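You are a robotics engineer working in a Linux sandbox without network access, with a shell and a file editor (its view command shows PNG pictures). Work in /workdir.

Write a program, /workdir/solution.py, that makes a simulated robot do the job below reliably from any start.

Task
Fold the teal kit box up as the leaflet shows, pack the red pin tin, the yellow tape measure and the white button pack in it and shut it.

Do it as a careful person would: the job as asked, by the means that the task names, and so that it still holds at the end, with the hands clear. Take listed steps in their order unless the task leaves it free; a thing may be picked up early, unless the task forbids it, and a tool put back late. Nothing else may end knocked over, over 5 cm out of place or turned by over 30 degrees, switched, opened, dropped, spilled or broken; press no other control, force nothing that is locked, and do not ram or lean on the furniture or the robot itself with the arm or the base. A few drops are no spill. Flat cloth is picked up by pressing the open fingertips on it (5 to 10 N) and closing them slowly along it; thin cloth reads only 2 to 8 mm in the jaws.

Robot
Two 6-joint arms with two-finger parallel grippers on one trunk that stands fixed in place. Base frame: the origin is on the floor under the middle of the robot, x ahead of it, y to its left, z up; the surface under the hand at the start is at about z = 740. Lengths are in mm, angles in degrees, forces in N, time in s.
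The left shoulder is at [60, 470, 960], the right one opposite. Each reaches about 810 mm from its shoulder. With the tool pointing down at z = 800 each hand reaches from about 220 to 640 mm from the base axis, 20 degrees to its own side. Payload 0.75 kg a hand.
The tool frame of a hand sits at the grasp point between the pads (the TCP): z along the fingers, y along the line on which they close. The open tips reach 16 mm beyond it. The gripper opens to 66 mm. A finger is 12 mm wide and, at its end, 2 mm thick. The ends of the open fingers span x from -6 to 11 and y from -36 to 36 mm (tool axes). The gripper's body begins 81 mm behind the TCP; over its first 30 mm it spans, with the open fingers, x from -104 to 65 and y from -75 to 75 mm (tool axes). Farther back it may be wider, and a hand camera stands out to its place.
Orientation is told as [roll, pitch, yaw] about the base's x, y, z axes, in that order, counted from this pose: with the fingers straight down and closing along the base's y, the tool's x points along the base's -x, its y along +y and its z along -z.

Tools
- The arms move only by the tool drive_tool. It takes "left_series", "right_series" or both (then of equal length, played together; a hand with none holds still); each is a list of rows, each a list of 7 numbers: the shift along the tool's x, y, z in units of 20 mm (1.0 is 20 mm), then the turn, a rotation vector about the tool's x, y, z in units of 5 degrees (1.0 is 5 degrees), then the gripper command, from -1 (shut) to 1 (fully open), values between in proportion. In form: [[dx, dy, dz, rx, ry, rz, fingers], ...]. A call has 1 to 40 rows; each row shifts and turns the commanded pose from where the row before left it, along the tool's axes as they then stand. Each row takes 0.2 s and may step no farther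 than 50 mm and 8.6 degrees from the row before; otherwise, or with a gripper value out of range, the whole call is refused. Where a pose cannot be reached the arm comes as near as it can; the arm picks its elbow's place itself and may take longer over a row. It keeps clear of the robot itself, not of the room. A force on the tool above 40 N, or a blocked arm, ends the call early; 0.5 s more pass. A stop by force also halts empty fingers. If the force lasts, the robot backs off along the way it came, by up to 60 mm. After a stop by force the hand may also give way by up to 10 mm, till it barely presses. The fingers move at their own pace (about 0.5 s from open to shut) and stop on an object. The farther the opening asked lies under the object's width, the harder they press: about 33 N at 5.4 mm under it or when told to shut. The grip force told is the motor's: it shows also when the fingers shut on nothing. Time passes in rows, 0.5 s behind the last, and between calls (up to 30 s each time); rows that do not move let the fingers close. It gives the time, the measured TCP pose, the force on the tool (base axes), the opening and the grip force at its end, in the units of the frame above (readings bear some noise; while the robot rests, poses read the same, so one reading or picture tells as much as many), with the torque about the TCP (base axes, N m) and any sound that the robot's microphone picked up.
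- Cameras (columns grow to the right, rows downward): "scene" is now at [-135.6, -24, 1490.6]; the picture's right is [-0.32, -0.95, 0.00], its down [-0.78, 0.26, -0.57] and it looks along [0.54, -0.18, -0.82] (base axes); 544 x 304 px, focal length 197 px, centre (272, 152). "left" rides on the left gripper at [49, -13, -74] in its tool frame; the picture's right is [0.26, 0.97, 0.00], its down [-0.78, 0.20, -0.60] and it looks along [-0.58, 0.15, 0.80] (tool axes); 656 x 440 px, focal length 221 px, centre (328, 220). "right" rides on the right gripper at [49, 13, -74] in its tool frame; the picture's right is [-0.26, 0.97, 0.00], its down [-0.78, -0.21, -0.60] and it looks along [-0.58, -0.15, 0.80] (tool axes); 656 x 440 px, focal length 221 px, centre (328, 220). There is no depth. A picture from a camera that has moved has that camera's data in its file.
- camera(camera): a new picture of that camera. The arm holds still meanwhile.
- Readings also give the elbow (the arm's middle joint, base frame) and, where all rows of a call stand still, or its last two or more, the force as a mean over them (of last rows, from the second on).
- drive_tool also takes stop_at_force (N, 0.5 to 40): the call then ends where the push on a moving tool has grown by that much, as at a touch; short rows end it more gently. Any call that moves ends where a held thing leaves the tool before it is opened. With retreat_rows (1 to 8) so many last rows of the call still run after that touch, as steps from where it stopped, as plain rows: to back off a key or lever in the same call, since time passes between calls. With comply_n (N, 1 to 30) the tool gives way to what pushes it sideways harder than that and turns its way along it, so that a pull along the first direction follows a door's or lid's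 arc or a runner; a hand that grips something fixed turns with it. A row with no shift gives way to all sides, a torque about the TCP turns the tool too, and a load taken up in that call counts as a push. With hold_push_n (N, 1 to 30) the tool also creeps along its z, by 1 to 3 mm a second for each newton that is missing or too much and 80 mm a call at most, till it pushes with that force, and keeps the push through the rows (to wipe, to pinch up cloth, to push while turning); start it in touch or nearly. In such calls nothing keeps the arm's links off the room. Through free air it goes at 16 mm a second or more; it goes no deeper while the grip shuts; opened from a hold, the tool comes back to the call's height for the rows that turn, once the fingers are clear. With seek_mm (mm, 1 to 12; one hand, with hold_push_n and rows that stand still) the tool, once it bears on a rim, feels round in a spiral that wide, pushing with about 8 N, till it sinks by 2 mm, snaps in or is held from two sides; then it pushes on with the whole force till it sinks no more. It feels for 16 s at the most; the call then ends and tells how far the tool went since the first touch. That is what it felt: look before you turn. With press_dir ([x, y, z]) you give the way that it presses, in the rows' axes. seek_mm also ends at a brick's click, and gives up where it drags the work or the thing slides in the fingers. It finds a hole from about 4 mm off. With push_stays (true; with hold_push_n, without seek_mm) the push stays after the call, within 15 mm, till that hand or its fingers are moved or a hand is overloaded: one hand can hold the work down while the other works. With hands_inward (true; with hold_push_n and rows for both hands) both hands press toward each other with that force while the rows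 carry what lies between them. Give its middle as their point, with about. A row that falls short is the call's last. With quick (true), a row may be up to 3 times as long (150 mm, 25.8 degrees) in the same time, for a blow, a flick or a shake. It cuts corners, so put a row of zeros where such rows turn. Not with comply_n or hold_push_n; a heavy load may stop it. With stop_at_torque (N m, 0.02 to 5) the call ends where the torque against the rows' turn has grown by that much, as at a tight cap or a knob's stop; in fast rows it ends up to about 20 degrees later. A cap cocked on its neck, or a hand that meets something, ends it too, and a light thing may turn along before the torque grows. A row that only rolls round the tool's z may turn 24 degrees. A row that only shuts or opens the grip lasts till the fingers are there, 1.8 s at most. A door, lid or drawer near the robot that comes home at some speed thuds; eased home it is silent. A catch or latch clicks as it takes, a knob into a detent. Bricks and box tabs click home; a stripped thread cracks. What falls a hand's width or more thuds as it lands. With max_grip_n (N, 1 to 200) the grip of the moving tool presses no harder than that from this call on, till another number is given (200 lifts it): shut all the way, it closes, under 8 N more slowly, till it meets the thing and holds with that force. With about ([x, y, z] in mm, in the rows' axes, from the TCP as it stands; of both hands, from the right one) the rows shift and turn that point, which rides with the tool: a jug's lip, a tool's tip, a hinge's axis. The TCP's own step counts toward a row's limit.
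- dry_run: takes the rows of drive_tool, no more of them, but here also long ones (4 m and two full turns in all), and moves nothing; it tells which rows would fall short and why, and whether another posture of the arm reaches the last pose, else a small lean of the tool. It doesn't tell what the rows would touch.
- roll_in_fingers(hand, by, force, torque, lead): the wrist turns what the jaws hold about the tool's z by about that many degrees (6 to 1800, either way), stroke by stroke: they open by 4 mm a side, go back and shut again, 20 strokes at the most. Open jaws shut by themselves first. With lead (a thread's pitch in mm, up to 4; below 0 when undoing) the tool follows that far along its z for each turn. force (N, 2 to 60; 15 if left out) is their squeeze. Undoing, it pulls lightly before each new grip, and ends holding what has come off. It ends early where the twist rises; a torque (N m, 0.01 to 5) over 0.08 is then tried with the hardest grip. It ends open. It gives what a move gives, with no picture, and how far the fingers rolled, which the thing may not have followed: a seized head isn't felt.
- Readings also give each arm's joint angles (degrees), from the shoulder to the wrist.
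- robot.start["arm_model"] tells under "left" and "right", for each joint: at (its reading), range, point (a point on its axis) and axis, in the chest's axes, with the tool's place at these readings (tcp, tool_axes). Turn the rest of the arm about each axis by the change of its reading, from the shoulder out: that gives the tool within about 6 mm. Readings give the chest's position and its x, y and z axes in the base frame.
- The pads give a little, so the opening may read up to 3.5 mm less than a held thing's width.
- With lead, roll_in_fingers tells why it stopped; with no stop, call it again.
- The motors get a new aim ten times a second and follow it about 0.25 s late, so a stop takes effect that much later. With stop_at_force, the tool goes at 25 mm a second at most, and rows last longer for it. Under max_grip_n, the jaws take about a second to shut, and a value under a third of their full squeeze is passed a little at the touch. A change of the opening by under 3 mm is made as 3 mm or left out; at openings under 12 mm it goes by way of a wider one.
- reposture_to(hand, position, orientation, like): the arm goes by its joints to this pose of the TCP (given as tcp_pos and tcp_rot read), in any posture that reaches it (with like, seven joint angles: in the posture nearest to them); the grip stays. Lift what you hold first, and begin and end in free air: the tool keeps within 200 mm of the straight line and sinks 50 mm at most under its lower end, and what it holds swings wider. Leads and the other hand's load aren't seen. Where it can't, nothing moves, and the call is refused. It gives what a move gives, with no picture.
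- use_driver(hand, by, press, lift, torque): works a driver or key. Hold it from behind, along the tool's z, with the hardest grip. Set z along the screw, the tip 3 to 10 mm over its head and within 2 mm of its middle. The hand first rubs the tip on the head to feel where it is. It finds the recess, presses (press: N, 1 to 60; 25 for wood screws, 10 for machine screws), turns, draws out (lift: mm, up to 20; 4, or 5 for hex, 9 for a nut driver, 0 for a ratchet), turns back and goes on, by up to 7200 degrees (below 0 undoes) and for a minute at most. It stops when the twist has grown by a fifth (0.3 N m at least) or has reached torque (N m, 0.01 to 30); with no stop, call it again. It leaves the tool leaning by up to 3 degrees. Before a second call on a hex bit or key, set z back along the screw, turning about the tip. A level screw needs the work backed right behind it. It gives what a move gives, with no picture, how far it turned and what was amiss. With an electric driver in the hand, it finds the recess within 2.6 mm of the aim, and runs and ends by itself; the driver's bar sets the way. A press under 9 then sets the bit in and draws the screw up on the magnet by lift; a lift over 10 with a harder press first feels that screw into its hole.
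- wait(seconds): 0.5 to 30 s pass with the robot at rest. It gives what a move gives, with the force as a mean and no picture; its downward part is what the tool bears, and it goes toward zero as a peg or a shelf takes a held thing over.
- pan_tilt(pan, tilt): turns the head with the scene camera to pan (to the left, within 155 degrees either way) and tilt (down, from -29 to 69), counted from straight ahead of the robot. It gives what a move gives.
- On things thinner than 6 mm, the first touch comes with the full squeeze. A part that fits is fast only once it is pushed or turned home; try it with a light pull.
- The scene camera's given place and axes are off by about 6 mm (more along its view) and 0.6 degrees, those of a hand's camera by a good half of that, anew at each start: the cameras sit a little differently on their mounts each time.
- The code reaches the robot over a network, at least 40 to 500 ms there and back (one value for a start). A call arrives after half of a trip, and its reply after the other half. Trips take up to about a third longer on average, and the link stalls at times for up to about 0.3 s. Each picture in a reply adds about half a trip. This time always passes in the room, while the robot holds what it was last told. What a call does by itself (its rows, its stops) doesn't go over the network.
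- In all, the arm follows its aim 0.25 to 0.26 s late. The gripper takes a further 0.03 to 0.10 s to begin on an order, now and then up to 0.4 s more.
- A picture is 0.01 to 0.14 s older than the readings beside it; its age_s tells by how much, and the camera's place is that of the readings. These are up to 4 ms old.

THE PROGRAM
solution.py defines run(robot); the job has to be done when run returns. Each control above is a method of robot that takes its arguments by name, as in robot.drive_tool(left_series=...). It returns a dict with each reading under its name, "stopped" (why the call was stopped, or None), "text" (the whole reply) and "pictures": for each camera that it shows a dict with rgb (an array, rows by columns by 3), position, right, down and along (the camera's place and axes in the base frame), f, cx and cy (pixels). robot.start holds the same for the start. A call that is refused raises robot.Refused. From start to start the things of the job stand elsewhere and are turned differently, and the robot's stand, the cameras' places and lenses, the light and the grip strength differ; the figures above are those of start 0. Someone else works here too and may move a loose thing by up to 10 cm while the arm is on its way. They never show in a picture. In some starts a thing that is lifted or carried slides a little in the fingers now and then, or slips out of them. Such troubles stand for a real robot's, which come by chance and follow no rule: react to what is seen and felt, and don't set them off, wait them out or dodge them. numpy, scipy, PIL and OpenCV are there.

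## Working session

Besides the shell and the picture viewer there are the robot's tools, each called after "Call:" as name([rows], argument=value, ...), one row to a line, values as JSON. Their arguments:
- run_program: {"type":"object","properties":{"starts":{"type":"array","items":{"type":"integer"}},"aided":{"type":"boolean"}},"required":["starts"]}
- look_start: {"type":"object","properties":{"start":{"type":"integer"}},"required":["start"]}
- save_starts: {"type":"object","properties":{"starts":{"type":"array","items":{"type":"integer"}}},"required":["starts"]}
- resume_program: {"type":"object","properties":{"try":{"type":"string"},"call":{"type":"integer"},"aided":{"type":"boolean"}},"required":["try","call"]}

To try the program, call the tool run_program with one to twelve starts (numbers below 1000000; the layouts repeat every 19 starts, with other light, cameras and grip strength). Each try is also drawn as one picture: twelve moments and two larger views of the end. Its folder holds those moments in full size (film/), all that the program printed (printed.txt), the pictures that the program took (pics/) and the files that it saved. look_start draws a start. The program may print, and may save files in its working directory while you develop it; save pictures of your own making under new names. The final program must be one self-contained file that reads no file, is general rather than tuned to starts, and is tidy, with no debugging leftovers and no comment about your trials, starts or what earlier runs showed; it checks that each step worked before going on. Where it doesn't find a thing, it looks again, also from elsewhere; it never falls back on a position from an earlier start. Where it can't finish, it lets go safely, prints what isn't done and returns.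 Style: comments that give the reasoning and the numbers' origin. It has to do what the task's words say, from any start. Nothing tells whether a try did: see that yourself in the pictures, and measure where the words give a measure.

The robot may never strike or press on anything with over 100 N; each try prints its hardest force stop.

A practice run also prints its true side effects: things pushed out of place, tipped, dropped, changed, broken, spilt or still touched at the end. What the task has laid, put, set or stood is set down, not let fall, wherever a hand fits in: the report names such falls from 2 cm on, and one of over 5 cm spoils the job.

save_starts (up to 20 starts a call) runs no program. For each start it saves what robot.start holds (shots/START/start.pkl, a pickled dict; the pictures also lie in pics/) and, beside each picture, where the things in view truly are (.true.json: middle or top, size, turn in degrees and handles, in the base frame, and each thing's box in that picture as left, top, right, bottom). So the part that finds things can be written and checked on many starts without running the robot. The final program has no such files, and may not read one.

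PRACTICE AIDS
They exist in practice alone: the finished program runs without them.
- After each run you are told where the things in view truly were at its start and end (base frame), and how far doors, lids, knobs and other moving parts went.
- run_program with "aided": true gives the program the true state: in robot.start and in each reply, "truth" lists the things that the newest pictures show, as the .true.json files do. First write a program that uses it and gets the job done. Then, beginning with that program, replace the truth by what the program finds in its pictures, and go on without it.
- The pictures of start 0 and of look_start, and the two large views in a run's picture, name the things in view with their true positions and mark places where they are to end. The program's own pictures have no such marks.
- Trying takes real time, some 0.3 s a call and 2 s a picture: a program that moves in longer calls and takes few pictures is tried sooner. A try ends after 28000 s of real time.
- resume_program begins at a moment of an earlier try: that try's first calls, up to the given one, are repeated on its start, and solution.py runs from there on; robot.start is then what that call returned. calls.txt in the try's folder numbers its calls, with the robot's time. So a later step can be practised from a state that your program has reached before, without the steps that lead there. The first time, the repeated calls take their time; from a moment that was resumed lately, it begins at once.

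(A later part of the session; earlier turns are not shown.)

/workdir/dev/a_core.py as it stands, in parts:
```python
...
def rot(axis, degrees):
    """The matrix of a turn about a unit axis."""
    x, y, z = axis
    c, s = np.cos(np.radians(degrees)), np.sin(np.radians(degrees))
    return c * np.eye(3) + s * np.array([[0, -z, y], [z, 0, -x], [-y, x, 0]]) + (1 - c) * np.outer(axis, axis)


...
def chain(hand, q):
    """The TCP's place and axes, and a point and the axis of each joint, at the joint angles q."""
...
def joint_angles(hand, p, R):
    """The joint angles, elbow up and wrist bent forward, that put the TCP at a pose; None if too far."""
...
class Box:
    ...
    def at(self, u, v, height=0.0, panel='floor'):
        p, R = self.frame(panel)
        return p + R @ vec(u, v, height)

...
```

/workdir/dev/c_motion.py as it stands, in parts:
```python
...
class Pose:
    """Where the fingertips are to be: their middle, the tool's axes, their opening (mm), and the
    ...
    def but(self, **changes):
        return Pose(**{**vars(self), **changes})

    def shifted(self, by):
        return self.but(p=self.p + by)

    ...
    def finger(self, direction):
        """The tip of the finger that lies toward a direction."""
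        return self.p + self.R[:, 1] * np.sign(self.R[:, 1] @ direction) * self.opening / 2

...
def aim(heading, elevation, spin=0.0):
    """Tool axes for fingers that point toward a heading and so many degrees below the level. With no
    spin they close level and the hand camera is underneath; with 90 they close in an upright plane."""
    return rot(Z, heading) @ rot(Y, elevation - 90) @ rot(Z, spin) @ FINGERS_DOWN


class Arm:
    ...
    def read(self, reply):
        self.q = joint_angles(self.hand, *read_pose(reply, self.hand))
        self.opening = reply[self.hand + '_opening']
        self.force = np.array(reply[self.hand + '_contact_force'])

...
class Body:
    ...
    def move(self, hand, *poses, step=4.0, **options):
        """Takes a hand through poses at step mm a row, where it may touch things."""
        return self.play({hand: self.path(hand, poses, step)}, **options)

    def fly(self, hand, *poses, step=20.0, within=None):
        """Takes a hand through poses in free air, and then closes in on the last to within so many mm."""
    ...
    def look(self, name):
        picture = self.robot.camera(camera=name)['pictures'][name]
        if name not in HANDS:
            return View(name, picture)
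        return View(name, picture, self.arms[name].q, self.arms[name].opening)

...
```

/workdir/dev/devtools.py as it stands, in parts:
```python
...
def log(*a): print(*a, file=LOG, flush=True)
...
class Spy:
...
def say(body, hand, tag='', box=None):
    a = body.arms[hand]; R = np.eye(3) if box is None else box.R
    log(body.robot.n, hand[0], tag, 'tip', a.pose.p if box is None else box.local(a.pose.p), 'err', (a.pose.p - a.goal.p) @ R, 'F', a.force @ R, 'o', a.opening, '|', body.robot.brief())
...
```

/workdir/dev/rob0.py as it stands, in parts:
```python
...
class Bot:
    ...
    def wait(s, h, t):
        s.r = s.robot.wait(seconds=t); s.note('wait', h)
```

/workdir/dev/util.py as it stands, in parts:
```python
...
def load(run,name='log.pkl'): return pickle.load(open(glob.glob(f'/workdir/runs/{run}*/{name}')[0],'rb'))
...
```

```bash
cd /workdir/dev; cat c_motion.py; cat devtools.py; cat e1.py; cat build.sh; cat lg
```

```text
# ---------------------------------------------------------------------------------------------
# Moving. Plans are made for the true fingertips; the calibration turns them into joint angles,
# and the command leads those by each joint's sag and friction.
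# ---------------------------------------------------------------------------------------------
FULL_OPENING = 66.0
# Motor torque for each degree that a joint is held off its command (N m).
JOINT_STIFFNESS = vec(0.75, 3.9, 3.9, 0.18, 0.65, 0.18)


class Pose:
    """Where the fingertips are to be: their middle, the tool's axes, their opening (mm), and the
    force (N) with which they are to press on what they touch there."""

    def __init__(self, p, R, opening, push=(0, 0, 0)):
        self.p, self.R, self.opening, self.push = np.array(p, float), R, opening, np.array(push, float)

    def but(self, **changes):
        return Pose(**{**vars(self), **changes})

    def shifted(self, by):
        return self.but(p=self.p + by)

    def turned(self, axis, degrees, about):
        R = rot(axis, degrees)
        return self.but(p=about + R @ (self.p - about), R=R @ self.R)

    def finger(self, direction):
        """The tip of the finger that lies toward a direction."""
        return self.p + self.R[:, 1] * np.sign(self.R[:, 1] @ direction) * self.opening / 2

    def steps_to(self, other, step):
        """How many rows lead to another pose, at step mm a row (a degree counts as 4 mm)."""
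        turn = np.linalg.norm(turn_of(other.R @ self.R.T))
        return int(np.ceil(max(np.linalg.norm(other.p - self.p), 4 * turn, abs(other.opening - self.opening) / 2,
                               np.linalg.norm(other.push - self.push), 1e-6) / step))

    def toward(self, other, share):
        return Pose(self.p + (other.p - self.p) * share, turn_by(turn_of(other.R @ self.R.T) * share) @ self.R,
                    self.opening + (other.opening - self.opening) * share, self.push + (other.push - self.push) * share)


def aim(heading, elevation, spin=0.0):
    """Tool axes for fingers that point toward a heading and so many degrees below the level. With no
    spin they close level and the hand camera is underneath; with 90 they close in an upright plane."""
    return rot(Z, heading) @ rot(Y, elevation - 90) @ rot(Z, spin) @ FINGERS_DOWN


class Arm:
    def __init__(self, hand, reply):
        self.hand, self.cal = hand, Calibration(hand)
        # For each joint: its steady lag and its lag by friction (degrees), and how sure these are.
        self.lag = np.column_stack([np.zeros(6), [0.3, 0.65, 0.55, 0.1, 0.15, 0.4]])
        self.doubt = np.tile(np.diag([0.5, 0.2]) ** 2, (6, 1, 1))
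        self.read(reply)
        self.restart(reply)

    def read(self, reply):
        self.q = joint_angles(self.hand, *read_pose(reply, self.hand))
        self.opening = reply[self.hand + '_opening']
        self.force = np.array(reply[self.hand + '_contact_force'])

    def restart(self, reply):
        """At the start and after a stop, the robot takes the measured pose as its command."""
        self.command = read_pose(reply, self.hand)
        self.goal, self.sense = self.pose, np.zeros(6)
        self.doubt[:, 0, 0] += 0.3 ** 2

    @property
    def pose(self):
        return Pose(*self.cal.tip(self.q), self.opening)

    def joints(self, pose, margin=1.0):
        q = self.cal.joints(pose.p, pose.R)
        if q is None or np.any(q < JOINT_RANGE[:, 0] + margin) or np.any(q > JOINT_RANGE[:, 1] - margin):
            return None
        return q

    def give(self, q, force):
        """How far the joints yield to a force on the fingertips."""
        p, R, joints = chain(self.hand, q)
        return np.array([np.cross(axis, p + R @ TIP - point) @ force for point, axis in joints]) / 1000 / JOINT_STIFFNESS

    def rows(self, path):
        """The rows of drive_tool for a list of poses. Keeps track of the command that they leave."""
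        rows, last = [], self.q
        for pose in path:
            q = self.joints(pose)
            if q is None:
                raise Failed(f'the {self.hand} arm does not reach {np.round(pose.p)}')
            self.sense = np.clip(self.sense + (q - last) / 0.08, -1, 1)
            self.lead = self.lag[:, 0] + self.lag[:, 1] * self.sense
            p, R, _ = chain(self.hand, q + self.lead + self.give(q, pose.push))
            shift, turn = (p - self.command[0]) @ self.command[1], turn_of(self.command[1].T @ R)
            # A row may be 50 mm and 8.6 degrees long; what is cut off here, the next row makes up for.
            share = min(1, 49 / max(np.linalg.norm(shift), 1), 8.4 / max(np.linalg.norm(turn), 1))
            self.command = (self.command[0] + self.command[1] @ shift * share, self.command[1] @ turn_by(turn * share))
            grip = np.clip(2 * pose.opening / FULL_OPENING - 1, -1, 1)
            rows.append([float(v) for v in (*(shift * share / 20), *(turn * share / 5), grip)])
            self.doubt[:, 0, 0] += 0.04 ** 2 * np.linalg.norm(shift) / 10
            self.goal, last = pose, q
        return rows

    def learn(self, before):
        """After a move through free air, a Kalman filter takes the miss of each joint into its lags."""
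        behind = joint_angles(self.hand, *self.command) - self.q
        for j in range(6):
            seen = vec(1, self.sense[j])
            surprise = behind[j] - seen @ self.lag[j]
            slid = (self.q[j] - before[j]) * self.sense[j] > 0.05
            if abs(self.sense[j]) == 1 and (slid or surprise * self.sense[j] > 0):
                gain = self.doubt[j] @ seen / (seen @ self.doubt[j] @ seen + 0.1 ** 2)
                self.lag[j] += gain * surprise
                self.lag[j, 1] = np.clip(self.lag[j, 1], 0, 1.3)
                self.doubt[j] += np.diag([0.04, 0.015]) ** 2 - np.outer(gain, seen @ self.doubt[j])


class Body:
    """The robot: both arms and the cameras."""

    def __init__(self, robot):
        self.robot, self.reply = robot, robot.start
        self.arms = {hand: Arm(hand, robot.start) for hand in HANDS}
        self.scene_error = np.zeros(6)
        self.heard = ''

    def play(self, paths, free=False, **options):
        """Runs a list of poses, one for each row, on one or both hands. Tells whether it ran to its end."""
        count = max(map(len, paths.values()))
        paths = {hand: path + path[-1:] * (count - len(path)) for hand, path in paths.items()}
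        for first in range(0, count, 40):
            before = {hand: self.arms[hand].q for hand in paths}
            series = {hand + '_series': self.arms[hand].rows(path[first:first + 40]) for hand, path in paths.items()}
            self.reply = self.robot.drive_tool(**series, **options)
            text = self.reply['text']
            self.heard += text
            for arm in self.arms.values():
                arm.read(self.reply)
            if self.reply['stopped'] or 'approached as far as' in text:
                for hand in paths:
                    self.arms[hand].restart(self.reply)
                return False
            if free:
                for hand in paths:
                    self.arms[hand].learn(before[hand])
        return True

    def path(self, hand, poses, step):
        path, last = [], self.arms[hand].goal
        for pose in poses:
            count = last.steps_to(pose, step)
            path += [last.toward(pose, (i + 1) / count) for i in range(count)]
            last = pose
        return path

    def move(self, hand, *poses, step=4.0, **options):
        """Takes a hand through poses at step mm a row, where it may touch things."""
        return self.play({hand: self.path(hand, poses, step)}, **options)

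    def fly(self, hand, *poses, step=20.0, within=None):
        """Takes a hand through poses in free air, and then closes in on the last to within so many mm."""
        arm, path = self.arms[hand], self.path(hand, poses, step)
        done = self.play({hand: path + path[-1:]}, free=True)
        for _ in range(4):
            if not done or within is None or np.linalg.norm(arm.pose.p - poses[-1].p) < within:
                break
            done = self.play({hand: [poses[-1]] * 2}, free=True)
        return done

    def look(self, name):
        picture = self.robot.camera(camera=name)['pictures'][name]
        if name not in HANDS:
            return View(name, picture)
        return View(name, picture, self.arms[name].q, self.arms[name].opening)

    def camera(self, view):
        return self.arms[view.name].cal.camera(view.q) if view.name in HANDS else moved(view.given, self.scene_error)


# ------------------------------- development only -------------------------------
import pickle, glob, time
np.set_printoptions(suppress=True, precision=1, linewidth=200)
LOG = open('log.txt', 'w')
def log(*a): print(*a, file=LOG, flush=True)
SHORT = {'left side': 'near', 'right side': 'far', 'left front ear': 'near front ear', 'right front ear': 'far front ear', 'left back ear': 'near back ear',
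         'right back ear': 'far back ear', 'front wall': 'front', 'wall top': 'top', 'inner wall': 'inner', 'back wall': 'back', 'lid': 'lid', 'left lid wing': 'near wing', 'right lid wing': 'far wing'}
class Spy:
    def __init__(s, robot, n=0):
        s.robot = robot; s.start = robot.start; s.Refused = robot.Refused; s.n = n; s.truth = robot.start.get('truth'); s.rec = []; s.last = robot.start
    def __getattr__(s, name):
        def call(**kw):
            r = getattr(s.robot, name)(**kw); s.n += 1; s.truth = r.get('truth', s.truth)
            if 'left_tcp_pos' in r: s.last = r
            s.rec.append((s.n, name, {k: v for k, v in r.items() if k not in ('pictures', 'text')}))
            extra = [l for l in r['text'].split('\n') if not l.startswith(('t:', 'left_', 'right_', 'chest', 'left joints', 'right joints', 'head', 'taken', 'stops so far'))]
            if extra: log('   !', s.n, str(extra)[:300])
            return r
        return call
    def state(s):
        out = {}
        for t in s.truth or []:
            if t['name'] == 'teal kit box': out.update(x=t['centre'][0], y=t['centre'][1], yaw=t['yaw'], z=t['centre'][2], tilt=t['tilt'])
            elif 'now' in t: out[SHORT.get(t['name'][13:], 'tuck' if 'tuck' in t['name'] or 'flap' in t['name'] else t['name'])] = t['now']
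        return out
    def brief(s):
        st = s.state(); ab = lambda k: ''.join(w[0] for w in k.split()).upper() if ' ' in k else k
        return ' '.join(f'{ab(k)}={v:g}' for k, v in sorted(st.items(), key=lambda kv: (kv[0] not in ('x', 'y', 'yaw'), kv[0])) if k in ('x', 'y', 'yaw') or (abs(v) > .5 if k != 'z' else v > 742))
def say(body, hand, tag='', box=None):
    a = body.arms[hand]; R = np.eye(3) if box is None else box.R
    log(body.robot.n, hand[0], tag, 'tip', a.pose.p if box is None else box.local(a.pose.p), 'err', (a.pose.p - a.goal.p) @ R, 'F', a.force @ R, 'o', a.opening, '|', body.robot.brief())
def checkpoint(name, obj, body):
    r = body.robot; body.robot = None; pickle.dump((r.n, obj), open(f'ck_{name}.pkl', 'wb')); body.robot = r; log('CHECKPOINT', name, 'call', r.n)
class _U(pickle.Unpickler):
    def find_class(s, m, n): return globals()[n] if n in globals() and not m.startswith(('numpy', 'builtins')) else super().find_class(m, n)
def restore(run, name):
    return _U(open(glob.glob(f'/workdir/runs/{run}*/ck_{name}.pkl')[0], 'rb')).load()
def survey(body):
    start = body.robot.start
    views = [View(n, p) if n == 'scene' else View(n, p, body.arms[n].q, body.arms[n].opening) for n, p in start['pictures'].items()]
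    _, box = search_blank(sum(card_map(v, v.given) * (1 if v.name == 'scene' else .3) for v in views), np.arange(-60, 61, 3))
    park = {h: Pose((300, 380 * SIDE[h], 980), aim(0, 90), 66) for h in HANDS}
    body.fly('right', park['right'])
    views = []
    for hand in HANDS:
        s = SIDE[hand]; x = box['x']; y = box['y'] + (60 if s > 0 else -30)
        for dx, dy, z, R in [(-20, 90, 900, aim(-90 * s, 90, 15 * s)), (-20, 20, 850, aim(-80 * s, 60, 90 * s)), (-40, 20, 870, aim(0, 105)), (10, 20, 850, aim(-60 * s, 55, -100 * s)), (-10, 60, 850, aim(-90 * s, 80))]:
            pose = Pose((max(x + dx, 290), y + dy * s, z), R, 66)
            if body.arms[hand].joints(pose, 4) is None: log('skip', hand, dx, dy); continue
            body.fly(hand, pose); say(body, hand); views.append(body.look(hand))
        body.fly(hand, park[hand])
    views.append(body.look('scene'))
    cals, body.scene_error, box, res = calibrate(views, box)
    for h in HANDS: body.arms[h].cal = cals[h]; body.arms[h].goal = body.arms[h].pose; log(cals[h].values)
    log(box['x'], box['y'], box['yaw'], [(len(r), np.median(abs(r)).round(2).item()) for r in res])
    return box
def run(robot):
    body = Body(Spy(robot)); box = survey(body)
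    checkpoint('survey', (body, box), body)
    for h, P, R in (('left', (330, 480, 740), aim(0, 90)), ('right', (260, -50, 743), aim(70, 55))):
        a = body.arms[h]; P = vec(*P); pose = Pose(P + 15 * Z, R, 0)
        body.fly(h, pose.shifted(60 * Z), pose, within=1); say(body, h)
        for z in (8, 4, 2, 1, 0, -1, -2): body.fly(h, pose.but(p=P + z * Z)) if z > 1 else body.move(h, pose.but(p=P + z * Z)); say(body, h)
        if h == 'left':
            pose = pose.but(p=P, push=(0, 0, -15)); body.move(h, pose); say(body, h)
            for d in (3 * Y, 6 * Y, 0 * Y, -3 * Y, -6 * Y, 0 * Y, 4 * X, 8 * X, -4 * X, -8 * X):
                body.move(h, pose.but(push=pose.push + d / 3)); say(body, h, d); log('   dq', (joint_angles(h, *a.command) - a.q - a.lag[:, 0]).round(2).tolist(), a.give(a.q, a.goal.push).round(2).tolist())
        body.move(h, Pose(P + 60 * Z, R, 0)); log(a.lag.T.round(2).tolist())
#!/bin/bash
cd /workdir/dev; cat a_core.py b_vision.py c_motion.py $(ls d_*.py 2>/dev/null) devtools.py "$@" > ../solution.py; python3 -m py_compile ../solution.py
#!/bin/bash
d=$(ls -d /workdir/runs/${1:-}* | tail -1); echo $d; sed 's/  */ /g; s/\[ /[/g; s/ \]/]/g' $d/log.txt | cut -c1-${2:-260}; tail -c 1500 $d/printed.txt
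```

```bash
cd /workdir/dev; cat b_vision.py
```

```text
# ---------------------------------------------------------------------------------------------
# Seeing. The box is found by fitting the edges of its model to the pictures.
# ---------------------------------------------------------------------------------------------
class View:
    """One picture, with the joint readings of the hand that took it (None for the scene camera)."""

    def __init__(self, name, picture, q=None, opening=None):
        self.name, self.q, self.opening = name, q, opening
        self.f, self.centre = picture['f'], vec(picture['cx'], picture['cy']) - 0.5
        self.given = (np.array(picture['position'], float),
                      np.array([picture['right'], picture['down'], picture['along']], float).T)
        self.rgb = np.asarray(picture['rgb'], np.float32)
        self.height, self.width = self.rgb.shape[:2]
        smooth = cv2.GaussianBlur(self.rgb, (0, 0), 1.0)
        # Teal lacks red. The ratio tells card from table in any light; the difference places an edge.
        self.excess = self.rgb[..., 1:].mean(2) - self.rgb[..., 0]
        self.bright = self.rgb.max(2)
        self.teal = (smooth[..., 1:].mean(2) + 12) / (smooth[..., 0] + 12) > 1.32
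        self.dark = (smooth.max(2) < 72) & ~self.teal

    def project(self, camera, points):
        local = (points - camera[0]) @ camera[1]
        return self.f * local[..., :2] / np.maximum(local[..., 2:], 1.0) + self.centre

    def depth(self, camera, points):
        return (points - camera[0]) @ camera[1][:, 2]

    def on_plane(self, camera, pixels, z):
        rays = np.concatenate([(pixels - self.centre) / self.f, np.ones_like(pixels[..., :1])], -1) @ camera[1].T
        return camera[0] + rays * (z - camera[0][2]) / np.minimum(rays[..., 2:], -1e-3)

    def sample(self, image, pixels, outside=0.0):
        return map_coordinates(np.asarray(image, np.float32), [pixels[..., 1], pixels[..., 0]], order=1, cval=outside)

    def from_above(self, camera, image, z):
        """The image as a map of the plane at height z, on the cells of GRID; 0 where it isn't seen."""
        points = np.dstack([GRID, np.full(GRID.shape[:2], z)])
        return self.sample(image, self.project(camera, points)) * (self.depth(camera, points) > 20)

    def normals(self, camera, points, along, outward):
        """Where points of an edge show, and the picture's direction across the edge to its outer side."""
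        at = self.project(camera, points)
        tangent = self.project(camera, points + along) - at
        normal = tangent[:, ::-1] * [1, -1] / np.maximum(np.linalg.norm(tangent, axis=1, keepdims=True), 1e-6)
        side = np.sum((self.project(camera, points + outward) - at) * normal, axis=1, keepdims=True)
        return at, normal * np.where(side < 0, -1, 1)

    def steps(self, image, at, normal, reach, allowed):
        """Looks across an edge, within reach pixels, for the steepest fall of the image that
        allowed(pixels inside, pixels outside) admits. Gives its size and its place."""
        offsets = np.arange(-reach - 1.5, reach + 1.6, 0.5)
        line = at[:, None] + normal[:, None] * offsets[:, None]
        step = normal[:, None]
        fall = np.nan_to_num(self.sample(image, line - step, np.nan) - self.sample(image, line + step, np.nan))
        score = fall * allowed(line - 2.5 * step, line + 2.5 * step) * (1 - 0.4 * (offsets / (reach + 1.5)) ** 2)
        best = score[:, 3:-3].argmax(1)[:, None] + 3
        near = best + np.arange(-3, 4)
        weight = np.take_along_axis(fall, near, 1)
        weight = np.maximum(weight - 0.4 * weight[:, 3:4], 0) + 1e-9
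        shift = (weight * offsets[near]).sum(1) / weight.sum(1)
        return np.take_along_axis(score, best, 1)[:, 0], at + normal * shift[:, None]


CELL = 4.0
GRID = np.dstack(np.meshgrid(np.arange(-60, 900, CELL), np.arange(-640, 720, CELL), indexing='ij'))


def edge_samples(panel, spacing=4.0):
    """Points along a panel's outline, with the outward direction there, in the blank's frame."""
    points, outward = [], []
    for a, b in zip(panel.outline, np.roll(panel.outline, -1, 0)):
        length = np.linalg.norm(b - a)
        count = max(1, int((length - 4) / spacing))
        points += [[*(a + (b - a) * t), CARD / 2] for t in (2 + (np.arange(count) + 0.5) * (length - 4) / count) / length]
        outward += [[(b - a)[1] / length, (a - b)[0] / length, 0]] * count
    return np.array(points), np.array(outward)


EDGES = {name: edge_samples(panel) for name, panel in PANELS.items()}


def first_hit(box, origin, targets):
    """How far along the ray to each target (as a share of its length) the first panel is met."""
    nearest = np.full(len(targets), np.inf)
    for name, panel in PANELS.items():
        p, R = box.frame(name)
        start, rays = (origin - p) @ R, (targets - origin) @ R
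        sides = np.roll(panel.outline, -1, 0) - panel.outline
        inward = sides[:, ::-1] * [-1, 1]
        for height in (0, CARD):
            share = (height - start[2]) / np.where(np.abs(rays[:, 2]) < 1e-9, 1e-9, rays[:, 2])
            met = start[:2] + rays[:, :2] * share[:, None]
            inside = np.all(met @ inward.T >= np.sum(panel.outline * inward, axis=1), axis=1) & (share > 0)
            nearest = np.where(inside, np.minimum(nearest, share), nearest)
    return nearest


class Outline:
    """The edge points of a box's model that a camera should see, and where they should show."""

    def __init__(self, view, camera, box):
        names, flat, points, along, outward = [], [], [], [], []
        for name, (samples, out) in EDGES.items():
            p, R = box.frame(name)
            eye = (camera[0] - p) @ R - samples
            # Where the cut rim faces the camera the outline is the far face's edge, else the near one's.
            shown = samples + Z * (CARD / 2 * np.sign(eye[:, 2:]) * -np.sign(np.sum(eye * out, 1, keepdims=True)))
            names += [name] * len(samples)
            flat.append(shown)
            points.append(p + shown @ R.T)
            along.append(np.cross(Z, out) @ R.T)
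            outward.append((out + (shown - samples)) @ R.T)
        names, flat, points, along, outward = np.array(names), *map(np.vstack, (flat, points, along, outward))
        at, normal = view.normals(camera, points, along, outward)
        depth = view.depth(camera, points)
        keep = (depth > 25) & np.all((at > 3) & (at < [view.width - 4, view.height - 4]), axis=1)
        # A ray just outside the edge shows what lies behind it: nothing of the box, or a farther panel.
        beside = np.c_[(at + 2.5 * normal - view.centre) / view.f, np.ones(len(at))] * depth[:, None]
        behind = np.full(len(at), -np.inf)
        behind[keep] = (first_hit(box, camera[0], camera[0] + beside[keep] @ camera[1].T) - 1) * depth[keep]
        keep &= behind > 10
        self.names, self.flat, self.at, self.normal = names[keep], flat[keep], at[keep], normal[keep]
        self.against_room = np.isinf(behind[keep])


class Matches:
    """Edge points of the box's model, paired with the places where a picture shows them."""

    def __init__(self, view, camera, box, reach):
        outline = Outline(view, camera, box)

        def card_to_room(inside, outside):
            # A dark neighbour may be a finger in front of the card, so such edges are left out.
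            return view.sample(view.teal, inside) * (1 - view.sample(view.teal | view.dark, outside, 1))

        size, found = view.steps(view.excess, outline.at, outline.normal, reach, card_to_room)
        keep = (size > 10) & outline.against_room
        self.view, self.found, self.normal = view, found[keep], outline.normal[keep]
        self.names, self.flat = outline.names[keep], outline.flat[keep]
        self.groups = [(name, self.names == name) for name in set(self.names)]

    def misses(self, camera, box):
        points = np.zeros_like(self.flat)
        for name, rows in self.groups:
            p, R = box.frame(name)
            points[rows] = p + self.flat[rows] @ R.T
        return np.sum((self.view.project(camera, points) - self.found) * self.normal, axis=1)


def robust_fit(misses, spread, start, scale):
    """Least squares in which the pixel misses count less beyond scale, while each unknown is drawn
    to zero as its spread says. Gives the unknowns and their standard errors."""
    x = start.copy()
    for _ in range(4):
        miss = misses(x)
        slopes = np.column_stack([(misses(x + 0.01 * step) - miss) / 0.01 for step in np.eye(len(x))])
        # Neighbouring edge points err together, so each counts as if it were good to 1.5 px only.
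        weight = 1 / (1 + (miss / scale) ** 2) / max(1.5, scale) ** 2
        normal = (slopes.T * weight) @ slopes + np.diag(spread ** -2.0)
        step = np.linalg.solve(normal, (slopes.T * weight) @ miss + x / spread ** 2)
        x -= step
        if np.abs(step).max() < 0.02:
            break
    return x, np.sqrt(np.diag(np.linalg.inv(normal)))


def moved(camera, x):
    return camera[0] + x[:3], turn_by(x[3:6]) @ camera[1]


def search_blank(maps, yaws):
    """Slides the flat blank over a map that is positive on card and negative on bare table."""
    size, best = 181, (-np.inf, None)
    for yaw in yaws:
        box = Box(dict(x=0, y=0, yaw=yaw))
        shape = np.zeros((size, size), np.float32)
        for panel in PANELS.values():
            corners = np.array([box.at(u, v)[1::-1] for u, v in panel.outline]) / CELL + size // 2
            cv2.fillPoly(shape, [np.round(corners).astype(np.int32)], 1)
        shape -= (cv2.dilate(shape, np.ones((9, 9))) - shape) * 1.5
        score = cv2.filter2D(maps.astype(np.float32), -1, shape, borderType=cv2.BORDER_CONSTANT)
        cell = np.unravel_index(score.argmax(), score.shape)
        if score[cell] > best[0]:
            best = (score[cell], Box(dict(x=GRID[cell][0], y=GRID[cell][1], yaw=yaw)))
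    return best


def card_map(view, camera):
    return view.from_above(camera, view.teal * 1.0 - (~view.teal & ~view.dark), TABLE + CARD)


def finger_edges(opening):
    """Points on the outlines of both fingers near their ends (tool frame, measured on the gripper)."""
    lines = [((9.0, 0.1, 16.5), (-0.4, 0.0, 16.5), 0.2, 0.8, 6), ((-0.4, 0.0, 16.5), (-19.0, 5.1, -35), 0.04, 0.9, 16),
             ((9.0, 2.26, 17.2), (14.57, 13.72, -10), 0.06, 0.9, 14)]
    points, along, outward = [], [], []
    for s in (1, -1):
        for a, b, first, last, count in lines:
            a, b = [(vec(*end) + Y * opening / 2) * [1, s, 1] for end in (a, b)]
            on = a + (b - a) * np.linspace(first, last, count)[:, None]
            points.append(on)
            along.append(np.tile(unit(b - a), (count, 1)))
            outward.append((on - vec(0, s * (opening / 2 + 3), 0)) / 20)
    return map(np.vstack, (points, along, outward))


def find_mount(views):
    """How a hand's camera sits on its mount, from where the open fingers show in its pictures."""
    hand = views[0].name
    points, along, outward = finger_edges(views[0].opening)

    def mount(shift):
        return Calibration(hand, np.r_[np.zeros(9), shift, np.zeros(3)]).mount()

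    # The fingers stand still in the picture while the room moves, so the brightest of all views is clean.
    light = np.log(np.max([view.bright for view in views], axis=0) + 30)
    view = views[0]
    _, normal = view.normals(mount(np.zeros(3)), points, along, outward)
    span = np.arange(-8, 8.1, 1.0)
    shifts = np.stack(np.meshgrid(span, span, span), -1).reshape(-1, 1, 3)
    at = view.project(mount(np.zeros(3)), points - shifts)
    contrast = np.clip(view.sample(light, at + 2 * normal) - view.sample(light, at - 2 * normal), 0, 0.6)
    shift = shifts[contrast.sum(1).argmax(), 0]
    for reach in (3, 2):
        size, found = view.steps(-np.exp(light), view.project(mount(shift), points), normal, reach, lambda *_: 1)
        good = size > 15
        shift, _ = robust_fit(lambda x: 4 * np.sum(((view.project(mount(x), points) - found) * normal)[good], 1),
                              np.full(3, 3.0), shift, 2.0)
    return shift


def place_camera(view, camera, box):
    """Where a camera truly is, as the flat blank shows it, starting from a rough place."""
    _, seen = search_blank(card_map(view, camera), box['yaw'] + np.arange(-10, 10.1, 2.5))
    turn = box.R @ seen.R.T
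    start = np.r_[box.origin + turn @ (camera[0] - seen.origin) - camera[0], turn_of(turn)]
    best = None
    for x in (start, np.zeros(6)):
        for reach in (16, 12, 8, 5, 3, 2):
            matches = Matches(view, moved(camera, x), box, reach)
            x, _ = robust_fit(lambda x: matches.misses(moved(camera, x), box), np.r_[[12.0] * 3, [3.5] * 3], x, reach / 3)
        count = np.sum(np.abs(matches.misses(moved(camera, x), box)) < 0.7)
        if best is None or count > best[0]:
            best = (count, matches)
    return best


def calibrate(views, box):
    """Finds both arms' calibrations and the flat blank's place from pictures of the blank."""
    mounts = {hand: find_mount([view for view in views if view.name == hand]) for hand in HANDS}
    base = {hand: np.r_[np.zeros(9), mounts[hand], np.zeros(3)] for hand in HANDS}
    spread = Calibration.SPREAD.copy()
    spread[9:12] = 0.35

    def unpack(x):
        cals = {hand: Calibration(hand, base[hand] + x[15 * i:15 * i + 15]) for i, hand in enumerate(HANDS)}
        cameras = [cals[view.name].camera(view.q) if view.name in cals else moved(view.given, x[30:36])
                   for view in views]
        return cals, cameras, box.but({key: box[key] + d for key, d in zip(('x', 'y', 'yaw'), x[36:])})

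    def misses(x):
        _, cameras, placed = unpack(x)
        return np.concatenate([m.misses(camera, placed) for m, camera in zip(matches, cameras)])

    spread = np.r_[spread, spread, [5.0] * 3, [0.5] * 3, 30, 30, 10]
    x = np.zeros(39)
    matches = [place_camera(view, camera, box)[1] for view, camera in zip(views, unpack(x)[1])]
    for scale in (20, 8, 3):
        x, _ = robust_fit(misses, spread, x, scale)
    for reach in (5, 3, 2):
        _, cameras, placed = unpack(x)
        matches = [Matches(view, camera, placed, reach) for view, camera in zip(views, cameras)]
        x, _ = robust_fit(misses, spread, x, reach / 3)
    cals, cameras, placed = unpack(x)
    return cals, x[30:36], placed, [m.misses(camera, placed) for m, camera in zip(matches, cameras)]
```

```bash
cd /workdir; ls runs; ls runs/007*; cat runs/007*/log.txt | cut -c1-220 | head -40; cat runs/007*/calls.txt | head -40; python3 - <<'E'
import json,glob
f=sorted(glob.glob('/workdir/shots/16/pics/*scene.true.json'))[0]
print(open(f).read()[:3500])
E
```

```text
002_start1
003_start8
004_start3
005_start6
006_start3
007_start16
calls.txt
ck_survey.pkl
film
film.png
log.txt
pics
printed.txt
solution.py
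2 l  tip [362.6 262.3 896.7] err [-1.4  0.3 -3.3] F [ 0.  -0.7  3.2] o 66.0 | x=385 y=117 yaw=-4
4 l  tip [361.3 190.6 847.6] err [-2.7 -1.4 -2.4] F [ 1.4 -0.5  1.4] o 66.0 | x=385 y=117 yaw=-4
6 l  tip [346.3 190.8 872.4] err [ 2.3 -1.2  2.4] F [-5.4  4.4  1. ] o 66.0 | x=385 y=117 yaw=-4
skip left 10 20
8 l  tip [374.2 231.6 851.5] err [ 0.2 -0.4  1.5] F [ 5.7 -3.8 -1.4] o 66.0 | x=385 y=117 yaw=-4
11 r  tip [362.3  -5.4 897.5] err [-1.7  2.6 -2.5] F [-5.1 -9.2 -1.3] o 66.0 | x=385 y=117 yaw=-4
13 r  tip [362.2  61.4 842.4] err [-1.8 -0.6 -7.6] F [ 6.   7.9 -2.4] o 66.0 | x=385 y=117 yaw=-4
skip right -40 20
15 r  tip [391.8  62.8 849.2] err [-2.2  0.8 -0.8] F [ 4.4  8.4 -2.2] o 66.0 | x=385 y=117 yaw=-4
17 r  tip [373.3  20.5 853. ] err [-0.7 -1.5  3. ] F [-7.1 -9.8  0.1] o 66.0 | x=385 y=117 yaw=-4
[-0.6  0.2 -0.6  2.4  1.1  2.3  3.7  3.   0.2 -1.   3.1 -2.2 -0.4 -0.4  0.1]
[ 0.3  0.7 -1.2 -0.3  1.1  0.8  3.6 -2.4  1.6  1.3  0.1  2.6 -0.1 -0.1 -0.1]
386.4553258368909 116.26124044761511 -4.541202028981918 [(211, 0.1), (177, 0.14), (218, 0.16), (187, 0.28), (247, 0.14), (183, 0.16), (191, 0.14), (233, 0.09), (329, 0.15)]
1 3.9 s drive_tool
2 7.6 s drive_tool
3 7.7 s camera
4 12.1 s drive_tool
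5 12.2 s camera
6 14.6 s drive_tool
7 14.7 s camera
8 19.3 s drive_tool
9 19.4 s camera
10 24.0 s drive_tool
11 29.0 s drive_tool
12 29.1 s camera
13 33.5 s drive_tool
14 33.6 s camera
15 41.4 s drive_tool
16 41.5 s camera
17 45.5 s drive_tool
18 45.6 s camera
19 50.8 s drive_tool
20 50.9 s camera
{"time_s": 0.0, "things": [{"name": "teal kit box", "centre": [385.0, 117.0, 741.0], "size": [178.0, 153.0, 3.0], "yaw": -4.0, "tilt": 0, "foot_top_z": [740.0, 743.0], "box": [210, 130, 271, 190]}, {"name": "red pin tin", "centre": [295.0, -157.0, 759.0], "size": [66.0, 44.0, 20.0], "yaw": -118.0, "tilt": 0, "foot_top_z": [749.0, 769.0], "box": [335, 158, 364, 182]}, {"name": "teal kit box inside", "top": [385.0, 119.0, 743.0], "size": [151.0, 116.0], "yaw": -4.0}, {"name": "yellow tape measure", "centre": [372.0, -203.0, 758.0], "size": [50.0, 50.0, 19.0], "yaw": -141.0, "tilt": 0, "foot_top_z": [749.0, 768.0], "box": [352, 131, 370, 149]}, {"name": "white button pack", "centre": [449.0, -249.0, 759.0], "size": [70.0, 46.0, 21.0], "yaw": -125.0, "tilt": 0, "foot_top_z": [749.0, 770.0]}, {"name": "teal kit box left side", "centre": [270.0, 126.0, 741.0], "moves": "turns", "axis": [0.08, 1.0, 0.0], "pivot": [296.0, 124.0, 741.0], "now": 0.0, "shut_open": [90.0, 0.0], "box": [212, 185, 272, 209]}, {"name": "teal kit box left front ear", "centre": [263.0, 24.0, 741.0], "handles": [[271.0, 0.0, 741.0]], "moves": "turns", "axis": [-1.0, 0.08, 0.0], "pivot": [264.0, 53.0, 741.0], "now": -0.0, "shut_open": [90.0, 0.0], "box": [270, 185, 294, 204]}, {"name": "teal kit box left back ear", "centre": [278.0, 227.0, 741.0], "handles": [[290.0, 248.0, 741.0]], "moves": "turns", "axis": [1.0, -0.08, 0.0], "pivot": [275.0, 199.0, 741.0], "now": 0.0, "shut_open": [90.0, 0.0], "box": [189, 191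, 213, 210]}, {"name": "teal kit box front wall", "centre": [377.0, 15.0, 741.0], "moves": "turns", "axis": [-1.0, 0.08, 0.0], "pivot": [379.0, 41.0, 741.0], "now": -0.0, "shut_open": [90.0, 0.0], "box": [268, 120, 291, 186]}, {"name": "notions board", "centre": [372.0, -203.0, 744.0], "size": [100.0, 270.0, 9.0], "yaw": -121.0, "tilt": 0, "foot_top_z": [740.0, 749.0], "box": [325, 93, 383, 194]}, {"name": "teal kit box inner wall", "centre": [373.0, -42.0, 741.0], "handles": [[371.0, -59.0, 741.0]], "moves": "turns", "axis": [-1.0, 0.08, 0.0], "pivot": [375.0, -17.0, 741.0], "now": -0.0, "shut_open": [90.0, 0.0], "box": [287, 121, 312, 183]}, {"name": "teal kit box wall top", "centre": [375.0, -14.0, 741.0], "moves": "turns", "axis": [-1.0, 0.08, 0.0], "pivot": [375.0, -10.0, 741.0], "now": -0.0, "shut_open": [90.0, 0.0], "box": [285, 121, 293, 183]}, {"name": "teal kit box back wall", "centre": [393.0, 219.0, 741.0], "moves": "turns", "axis": [1.0, -0.08, 0.0], "pivot": [391.0, 193.0, 741.0], "now": -0.0, "shut_open": [90.0, 0.0], "box": [190, 162, 211, 191]}, {"name": "teal kit box left lid wing", "centre": [296.0, 327.0, 741.0], "handles": [[282.0, 340.0, 741.0]], "moves": "turns", "axis": [0.08, 1.0, 0.0], "pivot": [316.0, 322.0, 741.0], "now": 0.0, "shut_open": [90.0, 0.0], "box": [137, 190, 188, 210]}, {"name": "teal kit box right side", "centre": [499.0, 108.0, 741.0], "moves": "turns", "axis": [-0.08, -1.0, 0.0], "pivot": [474.0, 110.0, 741.0], "now": 0.0, "shut_open": [90.0, 0.0], "box": [255, 105, 264, 120]}, {"name": "teal kit box lid", "centre": [400.0, 316.0, 741.0], "moves": "turns", "axis": [1.0, -0.08, 0.0], "pivot": [394.0, 244.0, 741.0], "now": 0.0, "shut_open": [90.0, 0.0], "box": [134, 131, 191, 194]}]}
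```

View /workdir/start0/pics/000_scene.png

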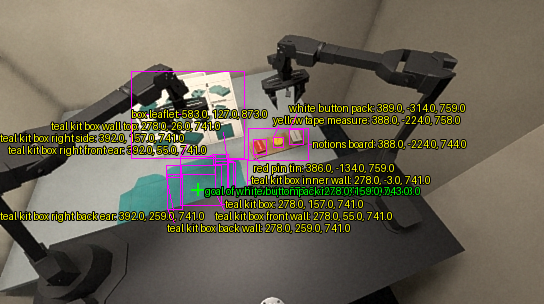

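```bash
cd /workdir/dev; python3 - <<'E'
s=open('devtools.py').read()
i=s.index('def checkpoint')
s=s[:i]+'''import sys, types
def _mod():
    m = types.ModuleType('solmod'); sys.modules['solmod'] = m
    for k, v in list(globals().items()):
        if isinstance(v, type) and v.__module__ in (__name__, 'solmod'): v.__module__ = 'solmod'; setattr(m, k, v)
def checkpoint(name, obj, body):
    _mod(); r, rep = body.robot, body.reply; body.robot = None; body.reply = {k: v for k, v in rep.items() if k != 'pictures'}
    pickle.dump((r.n, obj), open(f'ck_{name}.pkl', 'wb')); body.robot = r; body.reply = rep; log('CHECKPOINT', name, 'call', r.n)
def restore(run, name):
    _mod(); return pickle.load(open(glob.glob(f'/workdir/runs/{run}*/ck_{name}.pkl')[0], 'rb'))
'''
open('devtools.py','w').write(s)
E
./build.sh e1.py
```

```text
(no output)
```

Call:
run_program(starts=[16], aided=true)

```text
start 16: the program ran to its end; ended at 91 s after 51 calls; force stops 0; side effects: none; picture: runs/008_start16/film.png
truly, at the start (base frame, mm): teal kit box middle [385.0, 117.0, 741.0], turned -4.0 degrees; red pin tin middle [295.0, -157.0, 759.0], turned -118.0 degrees; teal kit box inside top [385.0, 119.0, 743.0], turned -4.0 degrees; yellow tape measure middle [372.0, -203.0, 758.0], turned -141.0 degrees; white button pack middle [449.0, -249.0, 759.0], turned -125.0 degrees; teal kit box left side middle [270.0, 126.0, 741.0], turned to 0.0 degrees (shut 90.0, open 0.0); teal kit box left front ear middle [263.0, 24.0, 741.0], turned to -0.0 degrees (shut 90.0, open 0.0); teal kit box left back ear middle [278.0, 227.0, 741.0], turned to 0.0 degrees (shut 90.0, open 0.0); teal kit box front wall middle [377.0, 15.0, 741.0], turned to -0.0 degrees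 (shut 90.0, open 0.0); notions board middle [372.0, -203.0, 744.0], turned -121.0 degrees; teal kit box inner wall middle [373.0, -42.0, 741.0], turned to -0.0 degrees (shut 90.0, open 0.0); teal kit box wall top middle [375.0, -14.0, 741.0], turned to -0.0 degrees (shut 90.0, open 0.0); teal kit box back wall middle [393.0, 219.0, 741.0], turned to -0.0 degrees (shut 90.0, open 0.0); teal kit box left lid wing middle [296.0, 327.0, 741.0], turned to 0.0 degrees (shut 90.0, open 0.0); teal kit box right side middle [499.0, 108.0, 741.0], turned to 0.0 degrees (shut 90.0, open 0.0); teal kit box lid middle [400.0, 316.0, 741.0], turned to 0.0 degrees (shut 90.0, open 0.0)
truly, at the end (base frame, mm): teal kit box middle [385.0, 117.0, 741.0], turned -4.0 degrees; red pin tin middle [295.0, -157.0, 759.0], turned -118.0 degrees; teal kit box inside top [385.0, 119.0, 743.0], turned -4.0 degrees; yellow tape measure middle [372.0, -203.0, 758.0], turned -141.0 degrees; white button pack middle [449.0, -249.0, 759.0], turned -125.0 degrees; teal kit box left front ear middle [263.0, 24.0, 741.0], turned to -0.0 degrees (shut 90.0, open 0.0); teal kit box lid flap middle [407.0, 408.0, 741.0], turned to 0.0 degrees (shut 90.0, open 0.0); teal kit box inner wall middle [373.0, -42.0, 741.0], turned to -0.0 degrees (shut 90.0, open 0.0); teal kit box wall top middle [375.0, -14.0, 741.0], turned to -0.0 degrees (shut 90.0, open 0.0); teal kit box front wall middle [377.0, 15.0, 741.0], turned to -0.0 degrees (shut 90.0, open 0.0); teal kit box left lid wing middle [296.0, 327.0, 741.0], turned to 0.0 degrees (shut 90.0, open 0.0); teal kit box lid middle [400.0, 316.0, 741.0], turned to 0.0 degrees (shut 90.0, open 0.0); teal kit box left side middle [270.0, 126.0, 741.0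], turned to 0.0 degrees (shut 90.0, open 0.0); notions board middle [372.0, -203.0, 744.0], turned -121.0 degrees; teal kit box right lid wing middle [504.0, 311.0, 741.0], turned to 0.0 degrees (shut 90.0, open 0.0); teal kit box right front ear middle [491.0, 6.0, 741.0], turned to -0.0 degrees (shut 90.0, open 0.0)
truly, parts that move: teal kit box left side turns from 90 (shut) to 0 (open) degrees: 0 at the start, 0 to 0 on the way, 0 at the end; teal kit box left front ear turns from 90 (shut) to 0 (open) degrees: -0 at the start, -0 to -0 on the way, -0 at the end; teal kit box left back ear turns from 90 (shut) to 0 (open) degrees: 0 at the start, 0 to 0 on the way, 0 at the end; teal kit box front wall turns from 90 (shut) to 0 (open) degrees: -0 at the start, -0 to -0 on the way, -0 at the end; teal kit box inner wall turns from 90 (shut) to 0 (open) degrees: -0 at the start, -0 to -0 on the way, -0 at the end; teal kit box wall top turns from 90 (shut) to 0 (open) degrees: -0 at the start, -0 to -0 on the way, -0 at the end; teal kit box back wall turns from 90 (shut) to 0 (open) degrees: -0 at the start, -0 to -0 on the way, -0 at the end; teal kit box left lid wing turns from 90 (shut) to 0 (open) degrees: 0 at the start, 0 to 0 on the way, 0 at the end
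```

```bash
cd /workdir/dev; ./lg | tail -62
```

```text
/workdir/runs/008_start16
2 l tip [362.6 262.3 896.7] err [-1.4 0.3 -3.3] F [0. -0.7 3.2] o 66.0 | x=385 y=117 yaw=-4
4 l tip [361.3 190.6 847.6] err [-2.7 -1.4 -2.4] F [1.4 -0.5 1.4] o 66.0 | x=385 y=117 yaw=-4
6 l tip [346.3 190.8 872.4] err [2.3 -1.2 2.4] F [-5.4 4.4 1.] o 66.0 | x=385 y=117 yaw=-4
skip left 10 20
8 l tip [374.5 231.4 851.7] err [0.5 -0.6 1.7] F [5.5 -3.5 -1.2] o 66.0 | x=385 y=117 yaw=-4
11 r tip [362.9 -6.2 897.4] err [-1.1 1.8 -2.6] F [-7. -11. -1.9] o 66.0 | x=385 y=117 yaw=-4
13 r tip [361. 62.2 842.3] err [-3. 0.2 -7.7] F [5.8 8.4 -1.8] o 66.0 | x=385 y=117 yaw=-4
skip right -40 20
15 r tip [392.2 63.1 849.2] err [-1.8 1.1 -0.8] F [4.9 8.5 -2.6] o 66.0 | x=385 y=117 yaw=-4
17 r tip [372.8 22.1 852.6] err [-1.2 0.1 2.6] F [-4.1 -6.8 -0.1] o 66.0 | x=385 y=117 yaw=-4
[-0.6 0.3 -0.6 2.4 1.1 2.4 3.7 2.5 0.9 -0.9 3. -2.2 -0.3 -0.3 0.1]
[0.2 0.2 -0.7 -0.3 1.1 0.7 3.7 -1.7 -0.6 1.5 0.1 2.5 -0.1 -0.1 -0.1]
386.23304551190387 115.35419685385236 -4.5381339277623045 [(211, 0.11), (177, 0.13), (217, 0.15), (186, 0.23), (247, 0.11), (175, 0.13), (192, 0.12), (232, 0.1), (327, 0.16)]
CHECKPOINT survey call 20
23 l tip [329.6 480.3 755.2] err [-0.4 0.3 0.2] F [3.9 -0.5 -3.8] o 0.0 | x=385 y=117 yaw=-4
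24 l tip [330.5 480.3 749.1] err [0.5 0.3 1.1] F [1.6 -0.7 3.2] o 0.0 | x=385 y=117 yaw=-4
25 l tip [330.5 480.3 744.5] err [0.5 0.3 0.5] F [1.1 0.3 2.4] o 0.0 | x=385 y=117 yaw=-4
26 l tip [329.3 479.4 742.1] err [-0.7 -0.6 0.1] F [-3.4 0.4 2.1] o 0.0 | x=385 y=117 yaw=-4
27 l tip [331.1 478.7 741.8] err [1.1 -1.3 0.8] F [-4.1 -1. 2.4] o 0.0 | x=385 y=117 yaw=-4
28 l tip [331.1 478.3 741.1] err [1.1 -1.7 1.1] F [1.9 -0.9 5.3] o 0.0 | x=385 y=117 yaw=-4
29 l tip [331.1 478.4 740.9] err [1.1 -1.6 1.9] F [-2.1 -0.3 11.1] o 0.0 | x=385 y=117 yaw=-4
30 l tip [331.2 478.5 740.8] err [1.2 -1.5 2.8] F [-3.3 -0.7 15.9] o 0.0 | x=385 y=117 yaw=-4
31 l tip [331.2 478.4 740.9] err [1.2 -1.6 0.9] F [2.6 -1.4 9.8] o 0.0 | x=385 y=117 yaw=-4
32 l [0. 3. 0.] tip [331.1 478.5 740.8] err [1.1 -1.5 0.8] F [0.6 -2.9 18.4] o 0.0 | x=385 y=117 yaw=-4
 dq [-0.7, 1.76, 0.74, -1.14, 0.22, 0.46] [-0.36, 1.03, 0.47, -0.39, 0.01, -0.02]
33 l [0. 6. 0.] tip [331.2 478.6 740.7] err [1.2 -1.4 0.7] F [0.2 -4.7 20.6] o 0.0 | x=385 y=117 yaw=-4
 dq [-1.04, 1.7, 0.65, -1.62, 0.1, 0.44] [-0.71, 1.03, 0.47, -0.89, 0.0, -0.04]
34 l [0. 0. 0.] tip [331.3 478.5 740.7] err [1.3 -1.5 0.7] F [3.1 -0.1 24.7] o 0.0 | x=385 y=117 yaw=-4
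 dq [-0.35, 1.69, 1.0, -0.62, 0.07, 0.46] [0.0, 1.03, 0.48, 0.11, -0.01, 0.01]
35 l [-0. -3. -0.] tip [331.3 478.4 740.7] err [1.3 -1.6 0.7] F [1.8 1.3 25.5] o 0.0 | x=385 y=117 yaw=-4
 dq [0.15, 1.68, 1.0, -0.64, 0.08, 1.03] [0.36, 1.03, 0.48, 0.58, -0.01, 0.03]
36 l [-0. -6. -0.] tip [331.3 478.5 740.7] err [1.3 -1.5 0.7] F [0.9 5.1 25.7] o 0.0 | x=385 y=117 yaw=-4
 dq [0.61, 1.69, 1.01, 0.13, 0.04, 0.5] [0.71, 1.03, 0.48, 1.09, -0.01, 0.05]
37 l [0. 0. 0.] tip [331.2 478.6 740.7] err [1.2 -1.4 0.7] F [1.6 -0.7 23.7] o 0.0 | x=385 y=117 yaw=-4
 dq [-0.15, 1.7, 0.99, -0.87, 0.07, 0.47] [0.0, 1.03, 0.47, 0.09, -0.01, 0.0]
38 l [4. 0. 0.] tip [331.2 478.6 740.6] err [1.2 -1.4 0.6] F [0.9 -1.4 24.3] o 0.0 | x=385 y=117 yaw=-4
 dq [-0.21, 1.6, 0.81, -0.63, -0.34, 0.27] [0.01, 0.96, 0.31, 0.1, -0.45, 0.0]
39 l [8. 0. 0.] tip [331.3 478.6 740.6] err [1.3 -1.4 0.6] F [-2. -2. 26.2] o 0.0 | x=385 y=117 yaw=-4
 dq [-0.3, 1.52, 0.67, -0.66, -0.79, -0.36] [0.03, 0.88, 0.14, 0.09, -0.89, -0.0]
40 l [-4. -0. -0.] tip [331.2 478.5 740.7] err [1.2 -1.5 0.7] F [5.7 -1.2 22.] o 0.0 | x=385 y=117 yaw=-4
 dq [-0.28, 1.82, 1.06, -0.9, 0.67, 0.95] [-0.01, 1.11, 0.64, 0.1, 0.44, 0.01]
41 l [-8. -0. -0.] tip [331.2 478.4 740.9] err [1.2 -1.6 0.9] F [3.5 -0.7 17.7] o 0.0 | x=385 y=117 yaw=-4
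 dq [-0.25, 1.88, 1.15, -1.12, 0.94, 1.49] [-0.03, 1.18, 0.81, 0.09, 0.88, 0.01]
[[-0.3, -0.65, -0.1, -2.22, 0.22, 1.57], [0.26, 0.54, 0.45, 0.1, 0.08, 0.47]]
 ! 43 ["right hand out of reach, approached as far as the arm can: row 22 (row 22: the arm would meet the robot's body; short by 13.0 mm and 1.0 degrees)"]
43 r tip [255.3 -51.2 771.] err [0. 0. 0.] F [-0.8 -2.7 1.5] o 0.0 | x=385 y=117 yaw=-4
 ! 44 ["right hand out of reach, approached as far as the arm can: row 1 (row 1: the arm would meet the robot's body; short by 17.0 mm and 1.0 degrees)"]
44 r tip [255.4 -50.4 767.7] err [0. 0. 0.] F [-0.8 -2.4 2.] o 0.0 | x=385 y=117 yaw=-4
 ! 45 ["right hand out of reach, approached as far as the arm can: row 1 (row 1: the arm would meet the robot's body; short by 20.0 mm and 1.0 degrees)"]
45 r tip [255.3 -50.3 767.5] err [0. 0. 0.] F [-0.5 -1.9 1.4] o 0.0 | x=385 y=117 yaw=-4
 ! 46 ["right hand out of reach, approached as far as the arm can: row 1 (row 1: the arm would meet the robot's body; short by 21.0 mm and 1.0 degrees)"]
46 r tip [255.3 -50.3 767.4] err [0. 0. 0.] F [-0.2 -1.7 2.2] o 0.0 | x=385 y=117 yaw=-4
 ! 47 ["right hand out of reach, approached as far as the arm can: row 1 (row 1: the arm would meet the robot's body; short by 12.0 mm and 1.0 degrees)"]
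47 r tip [255.3 -50.3 767.3] err [0. 0. 0.] F [-1.2 -0.9 2.] o 0.0 | x=385 y=117 yaw=-4
 ! 48 ["right hand out of reach, approached as far as the arm can: row 1 (row 1: the arm would meet the robot's body; short by 12.0 mm and 1.0 degrees)"]
48 r tip [255.3 -50.3 767.3] err [0. 0. 0.] F [-0.7 -1. 2.] o 0.0 | x=385 y=117 yaw=-4
 ! 49 ["right hand out of reach, approached as far as the arm can: row 1 (row 1: the arm would meet the robot's body; short by 12.0 mm and 1.0 degrees)"]
49 r tip [255.4 -50.4 767.4] err [0. 0. 0.] F [-1. -2.3 1.9] o 0.0 | x=385 y=117 yaw=-4
 ! 50 ["right hand out of reach, approached as far as the arm can: row 1 (row 1: the arm would meet the robot's body; short by 12.0 mm and 1.0 degrees)"]
50 r tip [255.4 -50.4 767.4] err [0. 0. 0.] F [-1.4 -2.2 1.1] o 0.0 | x=385 y=117 yaw=-4
[[0.37, 0.18, 0.12, -0.73, 0.03, 0.93], [0.22, 0.64, 0.23, 0.14, 0.19, 0.08]]
```

```bash
cd /workdir/dev; cat > e2.py <<'E'
def taus(body, h):
    a = body.arms[h]; p, R, js = chain(h, a.q); T = np.array(body.reply[h + '_wrist_torque'])
    tau = np.array([ax @ (np.cross(p - pt, a.force) / 1000 + T) for pt, ax in js])
    log('    tau', tau.round(2).tolist(), 'dq', (joint_angles(h, *a.command) - a.q).round(2).tolist(), 'grip', body.reply[h + '_gripper_force'])
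def run(robot):
    n, (body, box) = restore('008', 'survey'); body.robot = Spy(robot, n)
    h = 'left'; a = body.arms[h]
    U, V = box.R[:, 0], box.R[:, 1]
    R = rot(V, 2.6) @ aim(box['yaw'] - 90, 75)
    pose = Pose(box.at(113, 0, 1.4), R, 66)
    body.fly(h, pose.shifted(100 * Z), pose.shifted(15 * Z), within=1); say(body, h, '', box); body.look('scene')
    body.move(h, pose, step=3); say(body, h, 'down', box); taus(body, h)
    pose = pose.but(push=(0, 0, -5)); body.move(h, pose); say(body, h, 'press', box); taus(body, h)
    inner = pose.finger(-U)
    pose = pose.but(opening=57).shifted(-4.5 * U)
    body.move(h, pose, step=1.5, max_grip_n=8); say(body, h, 'close', box); taus(body, h); body.look(h)
    for k in range(1, 10):
        th = 5 * k
        edge = box.but({'far': th}).at(140, 0, 1.0, 'far'); d = edge - inner
        lean = np.degrees(np.arctan2(d @ Z, d @ U))
        p = Pose((edge + inner) / 2, rot(V, -lean) @ aim(box['yaw'] - 90, 75), np.linalg.norm(d) - 4, (0, 0, -5))
        body.move(h, p); say(body, h, th, box); taus(body, h)
        if k in (2, 5, 9): body.look(h); body.look('scene')
    p = p.but(opening=66); body.move(h, p); say(body, h, 'open', box)
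    body.move(h, p.but(push=(0, 0, 0)).shifted(50 * Z)); say(body, h, 'up', box); body.look(h); body.look('scene')
    body.robot.wait(seconds=5); say(body, h, 'wait', box)
E
./build.sh e2.py
```

```text
(no output)
```

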